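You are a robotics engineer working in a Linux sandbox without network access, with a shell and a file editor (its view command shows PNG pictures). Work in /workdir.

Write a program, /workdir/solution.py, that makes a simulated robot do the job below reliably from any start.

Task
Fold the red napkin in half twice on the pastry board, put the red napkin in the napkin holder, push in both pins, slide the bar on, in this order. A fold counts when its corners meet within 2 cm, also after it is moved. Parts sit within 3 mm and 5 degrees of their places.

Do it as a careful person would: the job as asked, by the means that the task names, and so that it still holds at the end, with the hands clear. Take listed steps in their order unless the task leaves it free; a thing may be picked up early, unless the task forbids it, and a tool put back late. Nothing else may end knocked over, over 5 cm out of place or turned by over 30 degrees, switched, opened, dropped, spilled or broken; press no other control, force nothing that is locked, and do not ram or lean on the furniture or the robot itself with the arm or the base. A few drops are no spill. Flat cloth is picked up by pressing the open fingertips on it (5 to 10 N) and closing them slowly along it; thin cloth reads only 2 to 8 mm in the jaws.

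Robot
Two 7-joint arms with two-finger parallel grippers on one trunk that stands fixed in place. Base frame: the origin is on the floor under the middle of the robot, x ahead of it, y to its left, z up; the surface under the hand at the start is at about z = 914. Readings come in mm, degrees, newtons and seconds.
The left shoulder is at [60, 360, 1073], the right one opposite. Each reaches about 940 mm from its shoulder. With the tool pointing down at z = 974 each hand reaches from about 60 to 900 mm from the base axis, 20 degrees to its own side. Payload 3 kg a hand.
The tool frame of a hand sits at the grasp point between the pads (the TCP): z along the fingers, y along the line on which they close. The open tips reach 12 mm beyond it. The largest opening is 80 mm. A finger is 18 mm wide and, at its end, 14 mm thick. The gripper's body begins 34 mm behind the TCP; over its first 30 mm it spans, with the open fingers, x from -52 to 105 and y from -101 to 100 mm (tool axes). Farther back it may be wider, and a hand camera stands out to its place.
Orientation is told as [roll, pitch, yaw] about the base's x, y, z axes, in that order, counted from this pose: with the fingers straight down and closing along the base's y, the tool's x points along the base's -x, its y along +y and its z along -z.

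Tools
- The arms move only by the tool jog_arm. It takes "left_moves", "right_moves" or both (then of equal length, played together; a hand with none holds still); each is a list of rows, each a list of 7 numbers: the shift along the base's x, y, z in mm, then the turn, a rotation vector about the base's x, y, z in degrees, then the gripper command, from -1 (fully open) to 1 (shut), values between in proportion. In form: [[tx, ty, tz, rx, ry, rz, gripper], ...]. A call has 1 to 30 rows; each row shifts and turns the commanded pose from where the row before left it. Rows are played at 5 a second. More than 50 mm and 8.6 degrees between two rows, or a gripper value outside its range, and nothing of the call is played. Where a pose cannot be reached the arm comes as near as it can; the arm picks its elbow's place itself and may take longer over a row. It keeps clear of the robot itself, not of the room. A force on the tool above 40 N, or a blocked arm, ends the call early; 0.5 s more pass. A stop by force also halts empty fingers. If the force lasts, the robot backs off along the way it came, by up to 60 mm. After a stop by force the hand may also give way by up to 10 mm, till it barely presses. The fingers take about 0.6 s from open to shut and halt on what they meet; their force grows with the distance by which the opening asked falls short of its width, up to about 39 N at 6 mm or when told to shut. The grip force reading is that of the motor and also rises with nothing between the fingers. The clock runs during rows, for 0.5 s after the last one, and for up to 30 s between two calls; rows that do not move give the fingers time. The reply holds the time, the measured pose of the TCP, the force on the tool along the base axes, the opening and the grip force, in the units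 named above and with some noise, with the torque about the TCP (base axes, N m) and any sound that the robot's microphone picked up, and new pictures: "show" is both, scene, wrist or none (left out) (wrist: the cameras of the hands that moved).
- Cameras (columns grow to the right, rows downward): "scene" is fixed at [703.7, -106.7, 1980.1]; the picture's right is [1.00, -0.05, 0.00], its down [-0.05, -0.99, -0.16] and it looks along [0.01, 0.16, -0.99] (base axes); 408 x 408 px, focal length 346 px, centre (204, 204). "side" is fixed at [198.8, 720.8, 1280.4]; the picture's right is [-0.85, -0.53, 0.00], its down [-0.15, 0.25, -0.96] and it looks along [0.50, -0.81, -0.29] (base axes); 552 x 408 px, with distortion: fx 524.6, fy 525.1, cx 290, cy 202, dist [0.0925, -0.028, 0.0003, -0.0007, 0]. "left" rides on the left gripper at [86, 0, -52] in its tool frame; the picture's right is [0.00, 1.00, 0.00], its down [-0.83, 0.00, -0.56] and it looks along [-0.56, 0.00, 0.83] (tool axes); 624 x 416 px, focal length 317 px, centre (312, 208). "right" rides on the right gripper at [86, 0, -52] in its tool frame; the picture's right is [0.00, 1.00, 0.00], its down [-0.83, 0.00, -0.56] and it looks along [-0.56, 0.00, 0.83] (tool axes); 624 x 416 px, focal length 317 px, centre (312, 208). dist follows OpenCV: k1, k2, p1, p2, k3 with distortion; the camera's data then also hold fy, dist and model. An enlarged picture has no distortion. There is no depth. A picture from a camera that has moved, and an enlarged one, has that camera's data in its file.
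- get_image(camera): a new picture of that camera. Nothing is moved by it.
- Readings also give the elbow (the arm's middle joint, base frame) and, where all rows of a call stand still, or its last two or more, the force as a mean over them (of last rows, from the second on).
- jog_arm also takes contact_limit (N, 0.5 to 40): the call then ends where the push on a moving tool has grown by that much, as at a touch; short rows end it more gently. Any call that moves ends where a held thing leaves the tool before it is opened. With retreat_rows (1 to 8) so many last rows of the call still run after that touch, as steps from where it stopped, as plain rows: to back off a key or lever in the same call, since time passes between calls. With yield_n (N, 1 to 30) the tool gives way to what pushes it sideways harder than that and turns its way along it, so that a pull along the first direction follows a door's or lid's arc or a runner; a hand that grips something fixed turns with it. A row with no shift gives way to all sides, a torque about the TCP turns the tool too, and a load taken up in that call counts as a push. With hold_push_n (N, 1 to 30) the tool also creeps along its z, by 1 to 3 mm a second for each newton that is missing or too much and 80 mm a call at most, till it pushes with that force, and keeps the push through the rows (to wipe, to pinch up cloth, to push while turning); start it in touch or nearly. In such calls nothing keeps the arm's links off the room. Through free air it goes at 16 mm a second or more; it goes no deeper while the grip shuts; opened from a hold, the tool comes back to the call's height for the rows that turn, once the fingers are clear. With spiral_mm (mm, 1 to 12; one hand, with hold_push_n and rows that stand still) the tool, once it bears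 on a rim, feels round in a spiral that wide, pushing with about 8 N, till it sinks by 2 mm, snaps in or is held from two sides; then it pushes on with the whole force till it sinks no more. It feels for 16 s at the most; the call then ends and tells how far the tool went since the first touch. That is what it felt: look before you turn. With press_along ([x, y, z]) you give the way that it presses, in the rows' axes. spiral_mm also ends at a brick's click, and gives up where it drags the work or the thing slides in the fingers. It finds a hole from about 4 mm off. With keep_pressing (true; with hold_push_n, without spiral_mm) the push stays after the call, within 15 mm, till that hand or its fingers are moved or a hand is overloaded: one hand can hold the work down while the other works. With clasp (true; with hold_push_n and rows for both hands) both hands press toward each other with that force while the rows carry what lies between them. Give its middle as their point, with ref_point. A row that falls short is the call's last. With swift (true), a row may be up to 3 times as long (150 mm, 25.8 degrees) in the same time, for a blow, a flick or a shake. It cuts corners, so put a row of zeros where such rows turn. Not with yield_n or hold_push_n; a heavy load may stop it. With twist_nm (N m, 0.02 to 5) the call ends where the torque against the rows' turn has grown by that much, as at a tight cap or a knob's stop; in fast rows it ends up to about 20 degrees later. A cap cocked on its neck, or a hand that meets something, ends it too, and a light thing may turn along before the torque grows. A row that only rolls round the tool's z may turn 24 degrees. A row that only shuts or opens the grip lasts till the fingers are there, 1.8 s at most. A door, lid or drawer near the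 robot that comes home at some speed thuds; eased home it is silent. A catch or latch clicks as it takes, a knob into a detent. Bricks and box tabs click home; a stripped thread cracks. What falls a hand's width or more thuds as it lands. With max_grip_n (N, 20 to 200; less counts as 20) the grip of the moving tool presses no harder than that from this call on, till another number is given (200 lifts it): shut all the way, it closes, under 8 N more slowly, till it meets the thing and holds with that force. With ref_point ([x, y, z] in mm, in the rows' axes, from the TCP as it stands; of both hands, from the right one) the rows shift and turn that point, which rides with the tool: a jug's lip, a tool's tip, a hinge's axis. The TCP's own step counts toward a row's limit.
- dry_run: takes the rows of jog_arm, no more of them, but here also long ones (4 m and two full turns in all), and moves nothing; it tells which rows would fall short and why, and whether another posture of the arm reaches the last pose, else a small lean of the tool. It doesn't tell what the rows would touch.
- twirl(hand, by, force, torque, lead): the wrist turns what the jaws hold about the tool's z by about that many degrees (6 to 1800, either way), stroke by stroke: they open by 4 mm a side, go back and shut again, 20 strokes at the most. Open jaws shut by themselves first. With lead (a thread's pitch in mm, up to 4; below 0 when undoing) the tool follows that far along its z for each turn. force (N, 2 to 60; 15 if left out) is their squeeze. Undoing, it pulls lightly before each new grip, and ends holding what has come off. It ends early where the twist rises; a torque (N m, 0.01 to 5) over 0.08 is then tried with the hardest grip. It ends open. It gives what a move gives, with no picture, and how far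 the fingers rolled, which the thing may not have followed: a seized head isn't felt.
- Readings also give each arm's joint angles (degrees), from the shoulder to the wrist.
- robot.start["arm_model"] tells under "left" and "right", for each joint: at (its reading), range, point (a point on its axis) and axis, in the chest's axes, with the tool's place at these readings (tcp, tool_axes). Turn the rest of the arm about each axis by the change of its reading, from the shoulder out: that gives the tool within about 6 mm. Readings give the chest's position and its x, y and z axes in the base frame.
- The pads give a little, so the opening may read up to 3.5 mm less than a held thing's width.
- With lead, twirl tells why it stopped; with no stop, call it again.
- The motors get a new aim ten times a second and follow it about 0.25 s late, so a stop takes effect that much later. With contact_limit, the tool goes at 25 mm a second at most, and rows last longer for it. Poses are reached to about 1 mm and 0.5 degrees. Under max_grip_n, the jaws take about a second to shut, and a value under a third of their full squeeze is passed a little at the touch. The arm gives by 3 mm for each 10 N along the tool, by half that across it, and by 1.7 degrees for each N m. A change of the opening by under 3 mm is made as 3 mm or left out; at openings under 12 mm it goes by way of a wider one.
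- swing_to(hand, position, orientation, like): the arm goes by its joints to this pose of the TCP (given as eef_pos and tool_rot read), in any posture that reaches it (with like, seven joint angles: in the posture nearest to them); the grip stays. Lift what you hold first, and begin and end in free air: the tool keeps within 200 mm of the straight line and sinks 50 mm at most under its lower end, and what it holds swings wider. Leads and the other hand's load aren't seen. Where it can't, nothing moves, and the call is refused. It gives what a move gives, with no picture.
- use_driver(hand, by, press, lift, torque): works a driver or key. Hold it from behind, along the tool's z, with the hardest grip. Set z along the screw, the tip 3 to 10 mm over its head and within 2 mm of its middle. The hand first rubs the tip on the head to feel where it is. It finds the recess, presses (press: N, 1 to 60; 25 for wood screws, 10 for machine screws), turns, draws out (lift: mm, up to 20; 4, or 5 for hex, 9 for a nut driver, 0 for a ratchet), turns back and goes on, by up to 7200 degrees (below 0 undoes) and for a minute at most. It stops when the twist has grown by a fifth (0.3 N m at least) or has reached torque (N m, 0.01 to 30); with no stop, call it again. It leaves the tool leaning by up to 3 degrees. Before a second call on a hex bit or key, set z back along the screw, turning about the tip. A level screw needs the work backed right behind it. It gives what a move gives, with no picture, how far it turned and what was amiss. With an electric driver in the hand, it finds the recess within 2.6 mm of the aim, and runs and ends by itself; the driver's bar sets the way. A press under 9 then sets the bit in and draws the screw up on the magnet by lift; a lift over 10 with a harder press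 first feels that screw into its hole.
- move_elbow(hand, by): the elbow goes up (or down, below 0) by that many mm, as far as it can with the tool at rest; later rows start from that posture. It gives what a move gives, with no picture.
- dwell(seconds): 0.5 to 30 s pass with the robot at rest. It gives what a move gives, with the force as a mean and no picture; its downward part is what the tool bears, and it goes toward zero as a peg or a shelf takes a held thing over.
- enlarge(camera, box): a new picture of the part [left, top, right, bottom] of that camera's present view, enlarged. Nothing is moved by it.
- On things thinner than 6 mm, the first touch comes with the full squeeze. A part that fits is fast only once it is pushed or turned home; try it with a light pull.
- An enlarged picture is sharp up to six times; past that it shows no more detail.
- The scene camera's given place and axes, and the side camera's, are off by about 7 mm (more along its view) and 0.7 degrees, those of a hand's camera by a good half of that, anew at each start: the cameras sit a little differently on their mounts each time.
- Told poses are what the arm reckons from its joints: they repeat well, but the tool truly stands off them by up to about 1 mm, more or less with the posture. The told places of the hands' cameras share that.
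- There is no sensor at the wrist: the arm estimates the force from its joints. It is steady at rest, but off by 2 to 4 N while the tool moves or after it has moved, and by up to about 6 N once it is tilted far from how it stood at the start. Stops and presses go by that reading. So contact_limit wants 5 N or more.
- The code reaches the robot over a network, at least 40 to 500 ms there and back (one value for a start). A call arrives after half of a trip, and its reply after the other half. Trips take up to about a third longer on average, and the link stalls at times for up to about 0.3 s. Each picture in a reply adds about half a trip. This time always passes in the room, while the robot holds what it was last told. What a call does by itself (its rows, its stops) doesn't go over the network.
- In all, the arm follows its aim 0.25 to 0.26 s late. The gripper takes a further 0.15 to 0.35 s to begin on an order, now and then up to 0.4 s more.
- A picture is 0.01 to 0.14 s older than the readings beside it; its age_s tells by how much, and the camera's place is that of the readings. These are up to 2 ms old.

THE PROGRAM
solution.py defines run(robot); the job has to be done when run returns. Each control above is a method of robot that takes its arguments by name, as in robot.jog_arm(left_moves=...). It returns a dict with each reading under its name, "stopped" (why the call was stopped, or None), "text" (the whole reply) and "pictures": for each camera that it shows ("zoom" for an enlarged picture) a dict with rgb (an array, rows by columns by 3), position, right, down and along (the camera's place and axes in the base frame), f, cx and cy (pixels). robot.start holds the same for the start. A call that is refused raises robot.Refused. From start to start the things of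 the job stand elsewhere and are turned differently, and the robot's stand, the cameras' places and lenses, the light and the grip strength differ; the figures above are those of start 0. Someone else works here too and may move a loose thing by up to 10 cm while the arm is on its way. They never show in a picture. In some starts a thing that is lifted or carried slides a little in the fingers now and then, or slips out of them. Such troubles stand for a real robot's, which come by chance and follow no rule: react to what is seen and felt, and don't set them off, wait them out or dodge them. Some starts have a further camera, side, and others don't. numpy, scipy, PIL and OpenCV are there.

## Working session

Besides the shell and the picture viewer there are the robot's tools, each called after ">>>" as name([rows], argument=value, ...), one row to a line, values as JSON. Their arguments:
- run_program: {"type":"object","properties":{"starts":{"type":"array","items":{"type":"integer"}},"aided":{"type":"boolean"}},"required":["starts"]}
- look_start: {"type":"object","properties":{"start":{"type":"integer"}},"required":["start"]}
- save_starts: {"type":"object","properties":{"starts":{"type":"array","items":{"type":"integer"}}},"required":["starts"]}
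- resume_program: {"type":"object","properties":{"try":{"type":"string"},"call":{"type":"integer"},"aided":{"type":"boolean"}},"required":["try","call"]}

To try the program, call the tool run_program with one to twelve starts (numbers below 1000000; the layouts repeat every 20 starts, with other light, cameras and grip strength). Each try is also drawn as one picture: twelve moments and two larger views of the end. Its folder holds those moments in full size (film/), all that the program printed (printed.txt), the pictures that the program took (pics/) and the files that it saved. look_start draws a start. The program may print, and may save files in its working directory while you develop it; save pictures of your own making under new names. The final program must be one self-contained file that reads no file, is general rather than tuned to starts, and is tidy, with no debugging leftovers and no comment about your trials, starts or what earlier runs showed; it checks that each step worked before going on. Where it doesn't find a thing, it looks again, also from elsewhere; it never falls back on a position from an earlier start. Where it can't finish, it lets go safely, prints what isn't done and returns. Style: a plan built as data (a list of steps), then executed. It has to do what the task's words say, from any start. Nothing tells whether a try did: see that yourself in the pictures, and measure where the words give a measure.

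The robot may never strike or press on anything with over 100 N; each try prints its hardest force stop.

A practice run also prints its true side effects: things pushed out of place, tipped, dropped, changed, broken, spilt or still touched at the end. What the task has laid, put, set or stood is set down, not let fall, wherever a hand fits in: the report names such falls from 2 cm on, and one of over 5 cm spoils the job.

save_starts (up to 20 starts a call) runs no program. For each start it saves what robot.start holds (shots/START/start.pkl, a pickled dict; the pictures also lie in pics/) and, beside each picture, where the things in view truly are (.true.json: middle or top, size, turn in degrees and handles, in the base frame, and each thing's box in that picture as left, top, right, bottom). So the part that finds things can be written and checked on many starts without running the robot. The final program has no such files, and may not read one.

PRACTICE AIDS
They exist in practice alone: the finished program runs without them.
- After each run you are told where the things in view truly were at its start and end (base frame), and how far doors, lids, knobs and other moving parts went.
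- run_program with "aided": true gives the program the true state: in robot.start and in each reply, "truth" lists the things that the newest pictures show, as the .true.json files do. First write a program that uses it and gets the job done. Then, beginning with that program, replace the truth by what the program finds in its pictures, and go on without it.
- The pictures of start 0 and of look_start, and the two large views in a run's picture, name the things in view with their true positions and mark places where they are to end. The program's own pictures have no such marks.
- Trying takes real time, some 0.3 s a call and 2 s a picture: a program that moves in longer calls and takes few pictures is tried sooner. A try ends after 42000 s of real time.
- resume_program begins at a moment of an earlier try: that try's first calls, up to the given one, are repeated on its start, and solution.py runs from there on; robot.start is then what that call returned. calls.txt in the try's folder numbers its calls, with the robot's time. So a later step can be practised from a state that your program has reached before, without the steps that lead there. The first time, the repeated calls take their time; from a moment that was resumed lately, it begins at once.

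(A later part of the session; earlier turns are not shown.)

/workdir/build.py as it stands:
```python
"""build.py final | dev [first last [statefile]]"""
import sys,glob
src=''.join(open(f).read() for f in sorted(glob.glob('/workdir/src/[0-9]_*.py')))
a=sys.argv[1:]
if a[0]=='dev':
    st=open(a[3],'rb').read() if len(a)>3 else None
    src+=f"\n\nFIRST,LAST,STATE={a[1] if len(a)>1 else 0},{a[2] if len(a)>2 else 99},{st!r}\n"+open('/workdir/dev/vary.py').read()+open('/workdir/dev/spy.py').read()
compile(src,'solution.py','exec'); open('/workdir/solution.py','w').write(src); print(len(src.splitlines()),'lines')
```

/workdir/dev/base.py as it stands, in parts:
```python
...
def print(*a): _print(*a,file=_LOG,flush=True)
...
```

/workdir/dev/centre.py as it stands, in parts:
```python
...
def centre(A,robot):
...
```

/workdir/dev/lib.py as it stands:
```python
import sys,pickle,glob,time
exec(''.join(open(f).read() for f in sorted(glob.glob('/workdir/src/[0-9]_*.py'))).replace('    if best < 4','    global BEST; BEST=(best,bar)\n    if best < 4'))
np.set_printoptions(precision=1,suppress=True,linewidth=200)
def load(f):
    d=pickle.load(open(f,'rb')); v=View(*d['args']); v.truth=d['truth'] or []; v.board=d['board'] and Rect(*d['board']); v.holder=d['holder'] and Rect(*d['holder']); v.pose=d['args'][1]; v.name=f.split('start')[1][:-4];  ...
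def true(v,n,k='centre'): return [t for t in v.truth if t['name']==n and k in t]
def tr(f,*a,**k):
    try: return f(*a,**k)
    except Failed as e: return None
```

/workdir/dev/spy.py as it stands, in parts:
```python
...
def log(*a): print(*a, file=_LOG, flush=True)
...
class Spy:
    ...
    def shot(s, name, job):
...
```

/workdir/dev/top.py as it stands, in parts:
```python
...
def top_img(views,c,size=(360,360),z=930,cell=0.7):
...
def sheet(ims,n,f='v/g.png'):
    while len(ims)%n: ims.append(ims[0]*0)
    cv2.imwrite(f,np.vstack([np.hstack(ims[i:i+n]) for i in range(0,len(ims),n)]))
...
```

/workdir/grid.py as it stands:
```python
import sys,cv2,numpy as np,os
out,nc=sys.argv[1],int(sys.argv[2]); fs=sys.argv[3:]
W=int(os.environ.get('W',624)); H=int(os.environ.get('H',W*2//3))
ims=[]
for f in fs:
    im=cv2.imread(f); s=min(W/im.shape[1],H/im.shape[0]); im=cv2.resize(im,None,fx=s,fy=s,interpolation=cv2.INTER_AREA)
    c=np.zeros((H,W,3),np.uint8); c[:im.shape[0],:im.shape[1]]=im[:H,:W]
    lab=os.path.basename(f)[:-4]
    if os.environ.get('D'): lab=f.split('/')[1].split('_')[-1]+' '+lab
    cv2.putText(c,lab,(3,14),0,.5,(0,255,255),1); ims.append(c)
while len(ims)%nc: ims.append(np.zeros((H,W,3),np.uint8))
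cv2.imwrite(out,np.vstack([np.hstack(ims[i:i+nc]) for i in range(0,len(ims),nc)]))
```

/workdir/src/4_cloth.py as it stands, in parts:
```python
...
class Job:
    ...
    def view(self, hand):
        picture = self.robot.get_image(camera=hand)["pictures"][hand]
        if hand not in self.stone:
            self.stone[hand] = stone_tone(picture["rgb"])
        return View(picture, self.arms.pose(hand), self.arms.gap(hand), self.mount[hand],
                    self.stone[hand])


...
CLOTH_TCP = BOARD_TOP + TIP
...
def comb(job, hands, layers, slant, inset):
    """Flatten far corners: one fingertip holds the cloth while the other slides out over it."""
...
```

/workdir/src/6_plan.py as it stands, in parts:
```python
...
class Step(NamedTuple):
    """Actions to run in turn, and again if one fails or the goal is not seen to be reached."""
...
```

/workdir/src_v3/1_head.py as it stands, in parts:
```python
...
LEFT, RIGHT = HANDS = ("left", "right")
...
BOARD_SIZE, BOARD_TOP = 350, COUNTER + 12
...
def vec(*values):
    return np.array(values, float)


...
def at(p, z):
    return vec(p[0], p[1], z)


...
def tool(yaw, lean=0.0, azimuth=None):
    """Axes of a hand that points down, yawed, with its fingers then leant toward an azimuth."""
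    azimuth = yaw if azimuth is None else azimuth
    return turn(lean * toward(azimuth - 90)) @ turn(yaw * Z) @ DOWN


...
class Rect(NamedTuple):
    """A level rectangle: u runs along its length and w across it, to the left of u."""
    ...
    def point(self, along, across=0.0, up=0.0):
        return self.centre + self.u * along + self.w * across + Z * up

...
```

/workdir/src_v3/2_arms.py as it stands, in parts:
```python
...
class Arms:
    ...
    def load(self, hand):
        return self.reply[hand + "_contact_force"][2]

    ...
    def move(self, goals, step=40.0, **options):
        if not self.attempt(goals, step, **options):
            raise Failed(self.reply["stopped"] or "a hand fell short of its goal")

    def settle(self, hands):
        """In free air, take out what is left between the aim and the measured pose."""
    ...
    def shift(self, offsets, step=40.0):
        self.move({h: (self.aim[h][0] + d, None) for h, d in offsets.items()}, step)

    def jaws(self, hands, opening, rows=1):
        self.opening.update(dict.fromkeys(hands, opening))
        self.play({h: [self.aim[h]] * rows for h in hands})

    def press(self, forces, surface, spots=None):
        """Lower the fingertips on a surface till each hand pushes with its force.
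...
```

```bash
cd /workdir; cat > dev/res.py <<'EOF'
import re,glob,sys
for d in sorted(glob.glob(sys.argv[1])):
    o=[]
    for l in open(d+'/log.txt'):
        w=l.split()
        if l.startswith('VARY'): o.append(' '.join(w[1:]))
        elif l.startswith('FAIL'): o.append('FAIL '+l.split('(')[1][1:22])
        elif l.startswith('RES') and (len(sys.argv)<3 or w[1] in sys.argv[2:]):
            n=''.join(x[0] for x in w[1].split('_'))
            o.append(f"{n} {w[3]} {w[5]}" if w[2]=='03' else f"{n} [{w[3]}] {w[4]} {w[5]} {w[7]}")
    print(d[5:].replace('_start','/'),' | '.join(o))
EOF
python3 dev/res.py 'runs/019*' fold_once smooth_corners smooth_corners2 | cut -c1-150;  python3 dev/res.py 'runs/019*' fold_again press_crease smooth_top;  python3 dev/res.py 'runs/019*' turn_square carry_napkin;cat > /tmp/s.py <<'EOF'
exec(open('dev/top.py').read())
ims=[]
for d in sorted(glob.glob('runs/019*')):
    fs=[f for f in sorted(glob.glob(d+'/v*.pkl')) if 'survey' in f]
    vs=[load(f) for f in fs[:2]]
    ims.append(top_img(vs,true(vs[0],'red napkin')[0]['centre'],(220,350),cell=0.8))
sheet(ims,3)
EOF
python3 /tmp/s.py
```

```text
019/20 27 42 | fo -28,-12,12 -20,12,3 | sc -25,-9,9 -19,12,3 | sc -26,-7,8 -19,9,3
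019/21 31 36 | fo -25,-14,14 -20,5,5 | sc -20,-10,9 -19,5,4 | sc -20,-7,7 -20,6,4
019/23 36 42 | fo -15,-13,14 -28,20,15 | sc -8,-6,7 -9,8,13 | sc -8,-6,7 -8,5,12 | FAIL the right hand holds 
019/24 27 36 | fo -31,-9,13 -20,13,4 | sc -27,-6,10 -19,13,4 | sc -28,-5,8 -19,12,4
019/27 31 42 | fo 2,-10,2 -21,12,10 | sc 1,-10,1 -9,4,8 | sc 0,-9,1 -9,1,7
019/29 36 36 | fo -20,-28,16 -20,14,11 | sc -5,-7,9 -9,6,11 | sc -5,-5,8 -10,6,11
019/31 27 42 | fo -22,-14,14 -15,9,3 | sc -16,-10,9 -16,9,3 | sc -16,-7,7 -15,8,3 | FAIL the right hand holds  | FAIL the right hand holds 
019/33 31 36 | fo -22,-15,14 -30,11,8 | sc -13,-11,8 -20,6,9 | sc -14,-9,6 -19,4,9
019/34 36 42 | fo -9,-15,14 -32,19,17 | sc -3,-9,10 -7,13,1 | sc -3,-8,10 -8,8,1
019/35 27 36 | fo -54,-13,12 -66,10,10 | sc -28,1,16 -70,16,8 | sc -42,4,10 -69,15,7
019/37 31 42 | fo -9,-10,12 -28,10,12 | sc -1,-10,1 -14,2,1 | sc -2,-9,1 -15,0,1 | FAIL the napkin's corner i | FAIL the right hand holds 
019/39 36 36 | fo -9,-10,8 -30,13,14 | sc -8,-10,8 -14,7,15 | sc -8,-9,7 -13,5,14
019/20 27 42 | fa [31] 3,-31,0 -8,-20,2 -24,-18,9 | pc [33] 6,-32,0 -6,-21,2 -20,-18,9 | st [36] 6,-35,0 -4,-23,2 -12,-9,9
019/21 31 36 | fa [32] 5,-24,0 -4,-22,1 -23,-21,9 | pc [31] 5,-24,0 -3,-22,1 -21,-20,10 | st [28] 6,-25,0 -1,-26,1 -14,-8,10
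019/23 36 42 | FAIL the right hand holds  | fa 1,3,18 -9,-5,12 | fa [27] 8,3,8 -5,-2,6 -5,-20,13 | pc [28] 14,5,5 -4,-2,6 3,-19,13 | st [20] 15,6,0 -3,-2,2 14,-2,8
019/24 27 36 | fa [38] 13,-36,0 -11,-21,1 0,-22,2 | pc [38] 13,-36,0 -11,-21,1 1,-20,2 | st [40] 14,-38,0 -9,-23,1 0,-14,1
019/27 31 42 | fa [28] 6,-11,17 -2,-7,3 -6,-24,13 | pc [28] 6,-10,15 -2,-7,2 -6,-24,13 | st [17] 8,-9,11 -1,-7,1 4,-15,8
019/29 36 36 | fa [23] 3,2,10 -5,-5,6 -13,-10,16 | pc [20] 5,5,5 -4,-3,3 -10,-5,14 | st [13] 6,7,1 -3,-2,1 0,7,10
019/31 27 42 | FAIL the right hand holds  | fa 0,-3,10 -7,-16,3 | FAIL the right hand holds  | fa 2,11,5 -7,-17,3 | fa [29] -1,6,0 -4,-17,1 -18,-14,13 | pc [29] -1,6,0 -4,-17,1 -18,-14,13 | st [22] 2,4,0 -2,-18,1 -9,-5,4
019/33 31 36 | fa [31] -1,-16,9 -3,-16,7 -16,-24,12 | pc [31] -1,-16,9 -3,-16,7 -16,-24,12 | st [19] 0,-15,6 -3,-14,4 -6,-11,14
019/34 36 42 | fa [35] -3,8,3 -9,-7,1 -25,-17,14 | pc [31] -2,10,5 -9,-7,0 -24,-10,14 | st [23] 3,15,0 -4,-2,1 -10,10,18
019/35 27 36 | fa [70] 7,-51,7 -15,-68,2 -22,-24,3 | pc [69] 7,-51,7 -14,-68,2 -21,-23,2 | st [70] 9,-53,2 -13,-69,2 -9,-4,2
019/37 31 42 | FAIL the napkin's corner i | fa 2,12,12 -7,-11,1 | FAIL the right hand holds  | fa 3,17,10 -8,-9,2 | fa [30] -3,-2,17 -7,-10,1 -16,-23,12 | pc [32] -2,-2,16 -7,-10,1 -17,-24,12 | st [22] 2,2,11 -10,-13,0 -3,-4,12
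019/39 36 36 | fa [33] -1,-20,5 -6,-11,12 -9,-32,3 | pc [31] 0,-19,6 -6,-10,12 -8,-30,4 | st [25] 0,-19,3 -5,-9,10 -2,-25,4
019/20 27 42 | ts [35] 35,4,0 23,-6,2 8,-13,9 | cn [35] 35,1,1 24,-6,2 6,-16,9
019/21 31 36 | ts [30] 26,5,0 26,-2,1 6,-15,10 | cn [31] 23,-3,2 26,-6,1 0,-21,9
019/23 36 42 | FAIL the right hand holds  | ts [20] -4,16,0 0,-3,2 3,14,8 | cn [14] -9,7,0 1,-3,1 -4,-2,9
019/24 27 36 | ts [40] 39,8,0 21,-13,1 13,-3,1 | cn [39] 38,-8,1 24,-17,1 12,-22,1
019/27 31 42 | ts [16] 9,7,11 6,-2,1 14,2,8 | cn [23] 9,-7,12 6,-3,6 9,-20,7
019/29 36 36 | ts [14] -7,5,1 2,-3,1 -7,-1,11 | cn [22] -4,-2,7 3,-3,4 -9,-19,8
019/31 27 42 | FAIL the right hand holds  | FAIL the right hand holds  | ts [22] -4,1,0 18,-3,1 5,-10,4 | cn [23] -2,2,0 17,-4,1 8,-18,4
019/33 31 36 | ts [19] 13,0,6 13,-3,5 10,-7,14 | cn [23] 11,-6,7 12,-6,5 3,-19,12
019/34 36 42 | ts [23] -15,2,0 2,-4,1 -10,-11,17 | cn [24] -14,5,0 2,-3,1 -13,-12,16
019/35 27 36 | ts [69] 53,8,3 68,-13,2 2,-9,2 | cn [70] 52,7,3 68,-6,2 2,-28,1
019/37 31 42 | FAIL the napkin's corner i | FAIL the right hand holds  | ts [23] -3,1,11 13,-11,0 4,-4,12 | cn [20] 2,0,17 9,-7,0 10,-3,13
019/39 36 36 | ts [24] 18,-2,3 8,-6,9 23,-5,4 | cn [24] 15,-12,5 8,-7,11 12,-20,5
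```

View /workdir/v/g.png

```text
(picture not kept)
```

```bash
cd /workdir && for d in runs/019*; do echo $d $(sed -n '/ACT carry/,/RES carry/p' $d/log.txt | grep -oE " g[0-9]\.[0-9]"); done; grep -B3 -A2 "40 N\|above 40\|force on" runs/019_start37/log.txt | cut -c1-220 | head -20; for s in 23 31 37; do sed -n '/ACT fold_again/,/RES fold_again/p' runs/019_start$s/log.txt | cut -c1-110 | grep -v view | head -19 | tail -15; done; fs=""; for s in 23 31 37 29; do fs="$fs $(ls runs/019_start$s/v*fold_again_r.png | head -1)"; done; for s in 23 27 29 33; do fs="$fs runs/019_start$s/s_turn_square.png"; done; for s in 23 27 29 33; do fs="$fs runs/019_start$s/s_carry_napkin.png"; done;  D=1 W=390 python3 grid.py v/g.png 4 $fs
```

```text
runs/019_start20 g3.2 g3.2 g3.2
runs/019_start21
runs/019_start23 g2.8 g2.8 g2.8
runs/019_start24 g2.7 g2.7 g2.7
runs/019_start27
runs/019_start29 g7.3 g7.7
runs/019_start31 g2.6 g2.6 g2.6
runs/019_start33 g4.6 g4.6 g4.6
runs/019_start34 g2.9 g2.9
runs/019_start35 g4.4 g3.9
runs/019_start37 g2.9 g2.8 g2.8
runs/019_start39 g2.6 g2.6 g2.6
    ? napkin_corner FAILED the napkin's corner is not where it was
FAIL fold_again Failed("the napkin's corner is not where it was") 
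RES fold_again 03 2,12,12 12 -7,-11,1
  #96 t=131.6/26 | l 623.1,69.2,944.9 r-0,-20,-100 F-1.5,0.1,1.4 g2.2 {'contact_limit': 7} stopped in row 4 (left hand): the force on the tool changed by as much as was asked; the commanded pose now lies on the row's lin
   >> stopped in row 4 (left hand): the force on the tool changed by as much as was asked; the commanded pose now lies on the row's line, as far along as the tool got
  #97 t=132.9/28 | l 623,69.2,944.7 r-0,-20,-100 F-1.7,0.1,0.1 g32.2  
  #98 t=134.2/19 | l 623.3,69.1,1039.7 r-0,-20,-100 F-1.1,0.3,0.3 g32.2  
--
  #127 t=170.2/14 | r 583.4,-47.6,938.8 r-2,-0,134 F1.7,-4.5,6 g47.4  
  #128 t=171.0/9 | r 583.5,-47.6,938.7 r-2,-0,134 F1,-4.8,8.7 g47.3  
  #129 t=172.3/17 | r 584.6,-43.4,938.5 r-3,-0,134 F0.5,-11.2,8.6 g47.3  
  #130 t=173.6/14 | r 582.9,-42.1,939.1 r-3,-1,133 F1.8,-0.7,0 g16.3  stopped in row 1 (right hand): the force on the tool passed its limit at 40 N (the readings are from after the stop) (hand on the other arm); the comm
   >> stopped in row 1 (right hand): the force on the tool passed its limit at 40 N (the readings are from after the stop) (hand on the other arm); the commanded pose is now the measured one
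  #131 t=175.2/13 | r 583.7,-42,956.9 r-3,-1,133 F1.8,-0.7,-0.8 g0.0  
FAIL fold_again Failed('the right hand holds nothing') 
      T red napkin 628,82,967 868,77,929 876,86,927 625,65,957 top 967.0 open 0.47
      T pastry board 754,6,926 y-91.0
RES fold_again 03 3,17,10 12 -8,-9,2
  #133 t=177.4/16 | l 626.5,69.5,942.7 r0,-21,-100 F-2.1,0.1,2.7 g2.3 {'contact_limit': 7} stopped in row 6 (left hand): the force on the tool changed by as much as was asked; the commanded pose now lies on the row's lin
   >> stopped in row 6 (left hand): the force on the tool changed by as much as was asked; the commanded pose now lies on the row's line, as far along as the tool got
  #76 t=101.5/3 | l 617.5,77,993.3 r2,0,-132 F-0.4,-1.1,-0.2 g49.8  
  #77 t=102.4/3 | l 616.6,75.7,992.4 r2,0,-132 F-0.4,-1.8,-0.7 g49.8  
    = napkin_corner [606.3, 89.8, 928.0]
  #79 t=103.9/7 | l 618.5,77.9,944.4 r2,-0,-132 F-1.7,-0.6,-0.4 g49.8  
  #80 t=105.2/13 | l 618.7,78.2,939.5 r2,-0,-132 F-4.4,0.3,6.3 g50.0  
  #81 t=107.4/25 | l 619.2,77.8,939.8 r3,0,-132 F-1.9,-0.7,5.7 g2.2  
  #82 t=108.5/15 | l 618.9,78.4,953.9 r2,-0,-132 F-1.4,0.7,-1.2 g2.2  
  #83 t=110.1/24 | l 619.4,70.4,954.2 r0,-20,-97 F0.3,-0.1,-2.8 g2.2  
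  #84 t=111.5/14 | r 614.8,-47.6,992 r-2,0,138 F0.1,-1.2,0 g47.8  
  #85 t=112.4/8 | r 614.5,-50.2,993.4 r-2,0,138 F-0.1,-0.3,-1.3 g47.8  
      T red napkin 619,69,966 866,106,939 875,110,927 618,66,948 top 966.0 open 0.47
      T pastry board 753,9,926 y-89.0
    = napkin_corner [574.7, -67.7, 928.0]
  #87 t=114.0/15 | r 584.6,-55.2,944.8 r-2,0,138 F-0.4,0.2,0.1 g47.8  
  #88 t=115.2/12 | r 585.2,-55,939 r-2,0,138 F0.1,-0.5,6.7 g47.6  
    = napkin_corner [601.7, 94.8, 928.0]
  #87 t=133.2/5 | l 615.1,84.1,944.9 r2,-0,-131 F-1.5,0.2,1.9 g49.6  
  #88 t=134.6/9 | l 615.4,83.8,939.2 r2,-0,-131 F-1.2,0.4,4.9 g49.6  
  #89 t=135.7/11 | l 615.5,83.7,939.1 r2,-0,-131 F-2.1,0.9,9.3 g49.6  
  #90 t=138.1/36 | l 615.3,83.8,939.5 r2,0,-131 F-0.1,-1.2,8.7 g2.2  
  #91 t=139.3/17 | l 614.7,84.8,953.4 r2,-0,-131 F-2.4,-0.5,0 g2.2  
  #92 t=141.2/29 | l 615.2,76.8,952.9 r0,-20,-96 F-1.7,0.7,0.2 g2.2  
  #93 t=143.0/35 | r 615.9,-43.6,992.2 r-2,-0,139 F-0.9,0.1,-0.7 g47.7  
  #94 t=144.1/20 | r 614.8,-44.7,993 r-2,-0,139 F-1,0.1,-1 g47.7  
      T red napkin 615,71,960 873,96,930 881,112,927 615,74,950 top 960.0 open 0.5
      T pastry board 746,17,926 y-88.0
    = napkin_corner [568.9, -68.4, 928.0]
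  #96 t=146.2/21 | r 579.1,-56.3,944.6 r-2,-0,139 F-1.3,-0.2,0.5 g47.7  
  #97 t=147.7/22 | r 579.8,-56.1,939 r-2,0,139 F-1.9,-2,6.6 g47.4  
  #98 t=149.1/25 | r 579.6,-49.4,939 r-2,0,139 F-1,-2.7,6.2 g47.4  
  #84 t=115.7/2 | l 623.1,75.5,993 r2,0,-135 F-0.9,-0.5,0.3 g50.0  
    = napkin_corner [610.4, 88.0, 928.0]
  #86 t=118.2/6 | l 623.2,77,944.5 r2,0,-135 F-1.4,1.4,0.6 g50.0  
  #87 t=119.5/6 | l 623.3,76.8,939.3 r2,0,-135 F-2,1.5,5.8 g50.2  
  #88 t=120.4/7 | l 623.3,76.8,939.2 r2,0,-135 F-2.7,1.6,7.6 g50.2  
  #89 t=122.7/24 | l 623.2,76.4,939.8 r2,0,-135 F0.7,1.5,8.1 g2.2  
  #90 t=123.7/13 | l 622.3,76.8,954.1 r2,0,-135 F-1.2,0.2,-0.3 g2.2  
  #91 t=125.4/21 | l 622.6,69.5,953.7 r-0,-20,-100 F-2,0.3,1.7 g2.2  
  #92 t=127.7/30 | r 614.7,-52.6,993 r-2,0,136 F0.2,-0.4,0.2 g47.6  
  #93 t=129.3/23 | r 614.8,-50.3,992.6 r-2,-0,136 F1,-1,0.3 g47.6  
      T red napkin 624,76,962 882,84,928 889,95,927 622,64,950 top 962.0 open 0.46
      T pastry board 743,14,926 y-91.0
    ? napkin_corner FAILED the napkin's corner is not where it was
FAIL fold_again Failed("the napkin's corner is not where it was") 
RES fold_again 03 2,12,12 12 -7,-11,1
```

View /workdir/v/g.png

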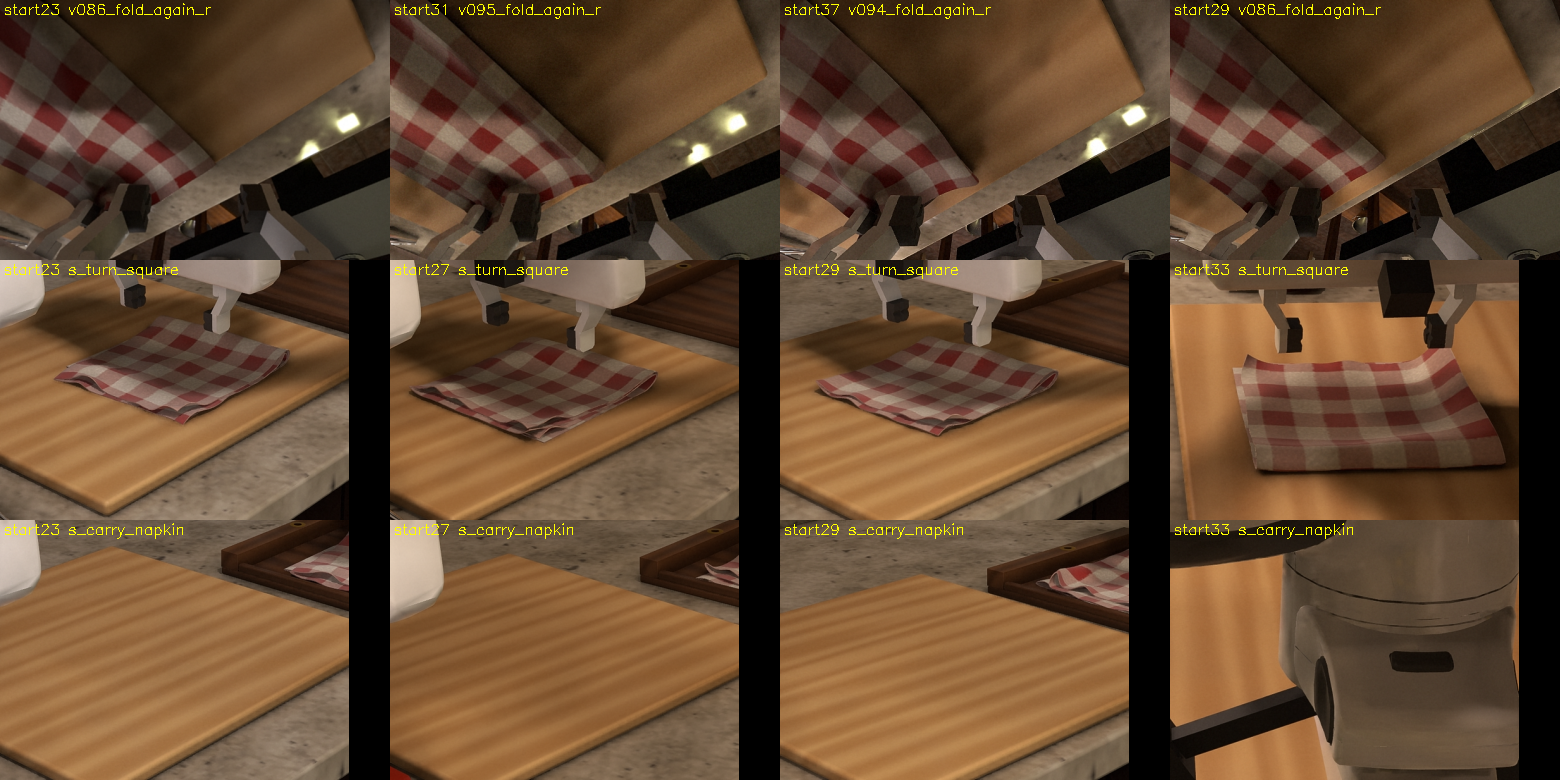

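```bash
cd /workdir && grep -n -A32 "^def stroke" src_v2/4_cloth.py; D=1 W=780 python3 grid.py v/g.png 2 runs/019_start{23,29}/s_smooth_corners2.png runs/019_start{29,27}/s_turn_square.png
```

```text
220:def stroke(job, hand, start, end, level):
221-    """Brush the fingertips along the cloth, then lift them."""
222-    z = level - STROKE_FORCE / STIFFNESS
223-    job.arms.move({hand: (at(start, z), at(end, z), None)}, step=9)
224-    job.arms.shift({hand: 35 * Z})
225-
226-
227-def smooth_corners(job):
228-    """Stroke each laid corner flat while the other hand holds the napkin."""
229-    arms, napkin = job.arms, job.napkin
230-    out = {h: unit(napkin.u + napkin.w * SIDE[h]) for h in HANDS}
231-    starts = {h: napkin.corner(1, SIDE[h]) - 70 * out[h] for h in HANDS}
232-    ends = {h: starts[h] + 92 * out[h] for h in HANDS}
233-    arms.opening.update(dict.fromkeys(HANDS, 13))
234-    arms.move({h: (starts[h] + 55 * Z, reaching(h, ends[h] + 45 * Z, napkin.yaw - 135 * SIDE[h],
235-                                                heading(out[h]))) for h in HANDS})
236-    level = arms.press(dict.fromkeys(HANDS, 7), BOARD_TOP + 2)
237-    stroke(job, RIGHT, starts[RIGHT], ends[RIGHT], level[RIGHT])
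238-    arms.press({RIGHT: 7}, BOARD_TOP + 2, starts)
239-    stroke(job, LEFT, starts[LEFT], ends[LEFT], level[LEFT])
240-    arms.shift({RIGHT: 40 * Z})
241-
242-
243-def smooth_top(job):
244-    """Stroke the upper half of the square out to its corners while the other hand holds it."""
245-    arms, napkin = job.arms, job.napkin
246-    arms.opening.update(dict.fromkeys(HANDS, 16))
247-    for hand, strokes in ((LEFT, [((-25, 25), (5, 95)), ((5, 22), (92, 88))]),
248-                          (RIGHT, [((20, 25), (90, 90))])):
249-        other, side = OTHER[hand], SIDE[hand]
250-        strokes = [[napkin.point(x, y * side) for x, y in ends] for ends in strokes]
251-        spots = {hand: strokes[0][0], other: napkin.point(-45, -55 * side)}
252-        arms.move({h: (at(p + 12 * napkin.w * SIDE[h], CLOTH_TCP + 45),
```

View /workdir/v/g.png

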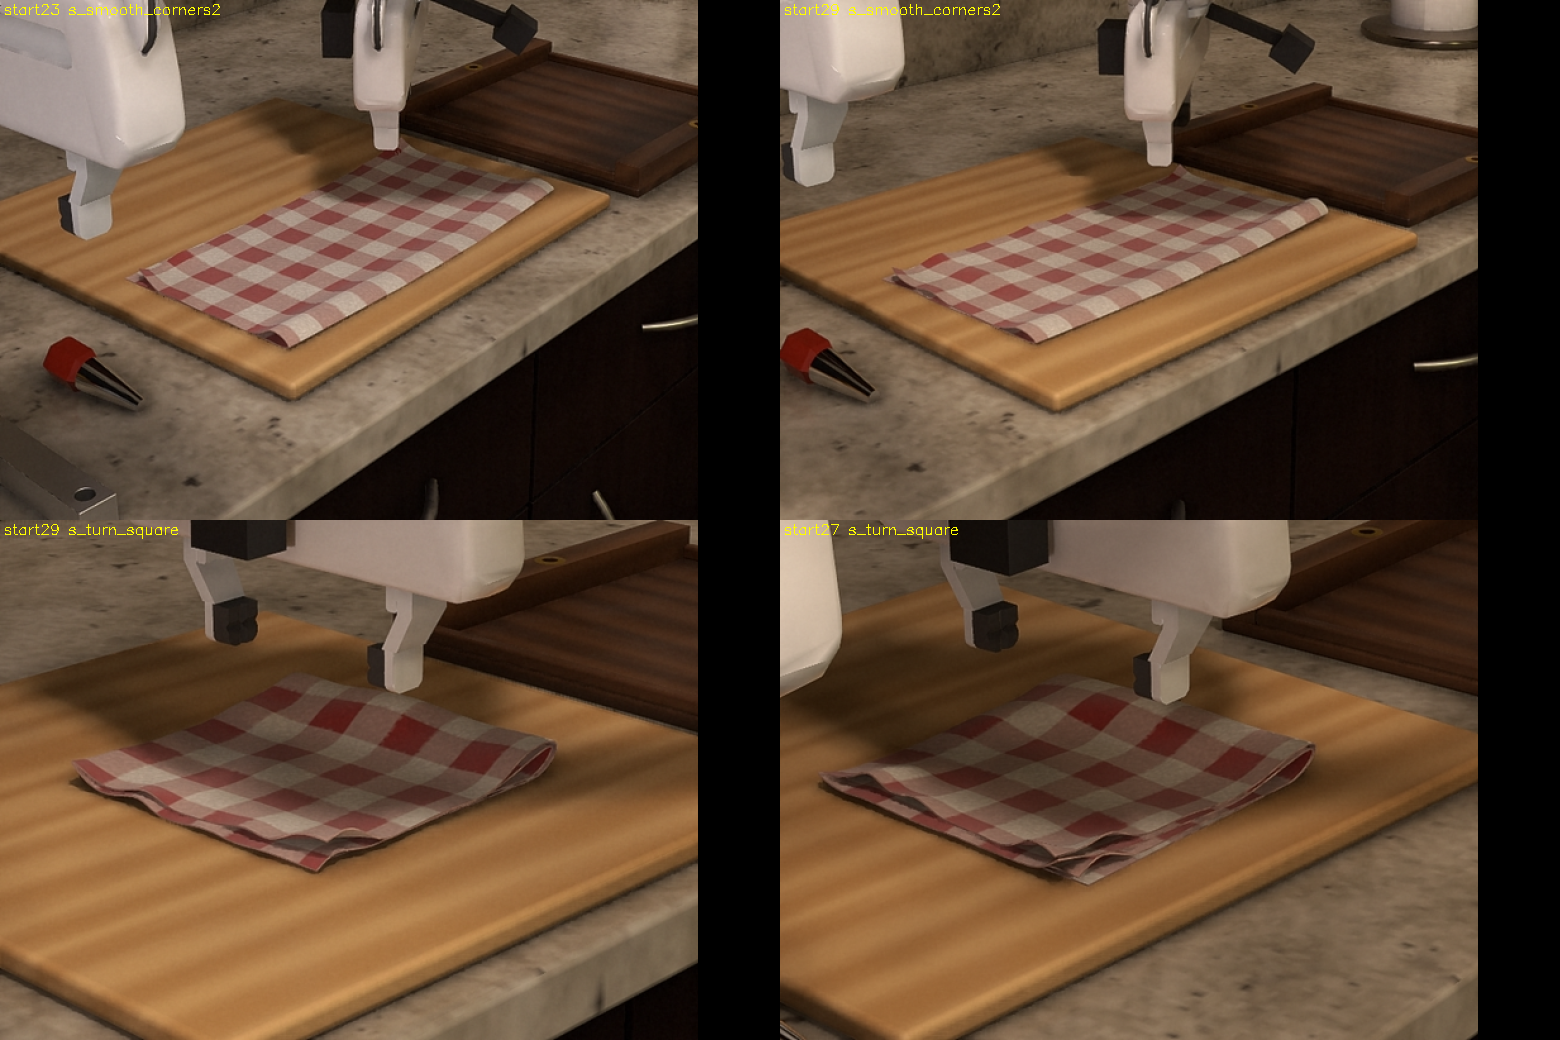

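```bash
cd /workdir && grep STEP runs/019_start29/log.txt; cp dev/vary.py dev/vary19.py; cat > dev/vary.py <<'EOF'
SHOTS=['one','smooth_top','comb_u']
PROBE=[]
TRACE=['find_board','napkin_rect','napkin_corner']
def VARY(key): pass
BITE,OFF,ARC=36,12,[[(175, 105), (145, 108)], [(118, 98), (65, 55)], [(32, 30), (28,10)]]
def one(job):
    arms, napkin, board = job.arms, job.napkin, job.board
    h=RIGHT
    arms.opening[h]=BITE+8
    spot=napkin.point(-napkin.length/2+(BITE-8)/2, OFF)
    arms.move({h:(at(spot,CLOTH_TCP+55),tool(napkin.yaw+90,2,napkin.yaw)), LEFT: (vec(640,330,1130),tool(-90))})
    arms.settle([h])
    arms.press({h:7},BOARD_TOP)
    arms.jaws([h],0,rows=2)
    arms.shift({h:18*Z},step=10)
    far = Rect(at(board.point(max(-5, 750 - board.centre[0])), CLOTH_TCP), board.yaw)
    job.napkin=Rect(far.point(-110),0,280,149)
    arms.move({h:(far.point(-258,OFF,57),None)},step=18); job.robot.shot('a0',job)
    for k,leg in enumerate(ARC):
        arms.move({h:(*[far.point(-s,OFF,u) for s,u in leg],tool(far.yaw+90))},step=14); job.robot.shot(f'a{k+1}',job)
        O=np.array(job.robot.nap['own_corners'],float); job.view(h)
        far=far._replace(centre=at(O[2]-74*far.w,CLOTH_TCP))
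        job.napkin=Rect(far.point(-75),far.yaw,180,149)
    arms.jaws([h],50)
    arms.shift({h:50*Z+8*far.u},step=20)
def comb_u(job): comb(job,[LEFT],3,45,72)
TEST=[Step('x',[one,survey,comb_u],tries=1)]
EOF
n=$(grep "STEP fold the napkin in half again" runs/019_start29/log.txt | awk '{print $NF}'); echo $n; python3 build.py dev 0 8 runs/019_start29/state_$n.pkl; ls runs/019_start29/state*; sed -n "$((n-2)),$((n+3))p" runs/019_start29/calls.txt | cut -c1-100
```

```text
STEP calibrate the hand cameras call 0
STEP lay the napkin square on the board call 12
STEP fold the napkin in half call 15
STEP turn the napkin call 62
STEP fold the napkin in half again call 73
STEP turn the napkin's crease toward the holder call 130
STEP put the napkin in the holder call 138
STEP centre the napkin in the holder call 154
73
1471 lines
runs/019_start29/state_0.pkl
runs/019_start29/state_103.pkl
runs/019_start29/state_106.pkl
runs/019_start29/state_113.pkl
runs/019_start29/state_12.pkl
runs/019_start29/state_127.pkl
runs/019_start29/state_130.pkl
runs/019_start29/state_138.pkl
runs/019_start29/state_141.pkl
runs/019_start29/state_143.pkl
runs/019_start29/state_15.pkl
runs/019_start29/state_154.pkl
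runs/019_start29/state_156.pkl
runs/019_start29/state_164.pkl
runs/019_start29/state_37.pkl
runs/019_start29/state_40.pkl
runs/019_start29/state_47.pkl
runs/019_start29/state_59.pkl
runs/019_start29/state_62.pkl
runs/019_start29/state_70.pkl
runs/019_start29/state_73.pkl
71 97.1 s jog_arm
72 97.3 s get_image
73 97.7 s get_image
74 100.0 s jog_arm
75 101.3 s jog_arm
76 101.5 s get_image
```

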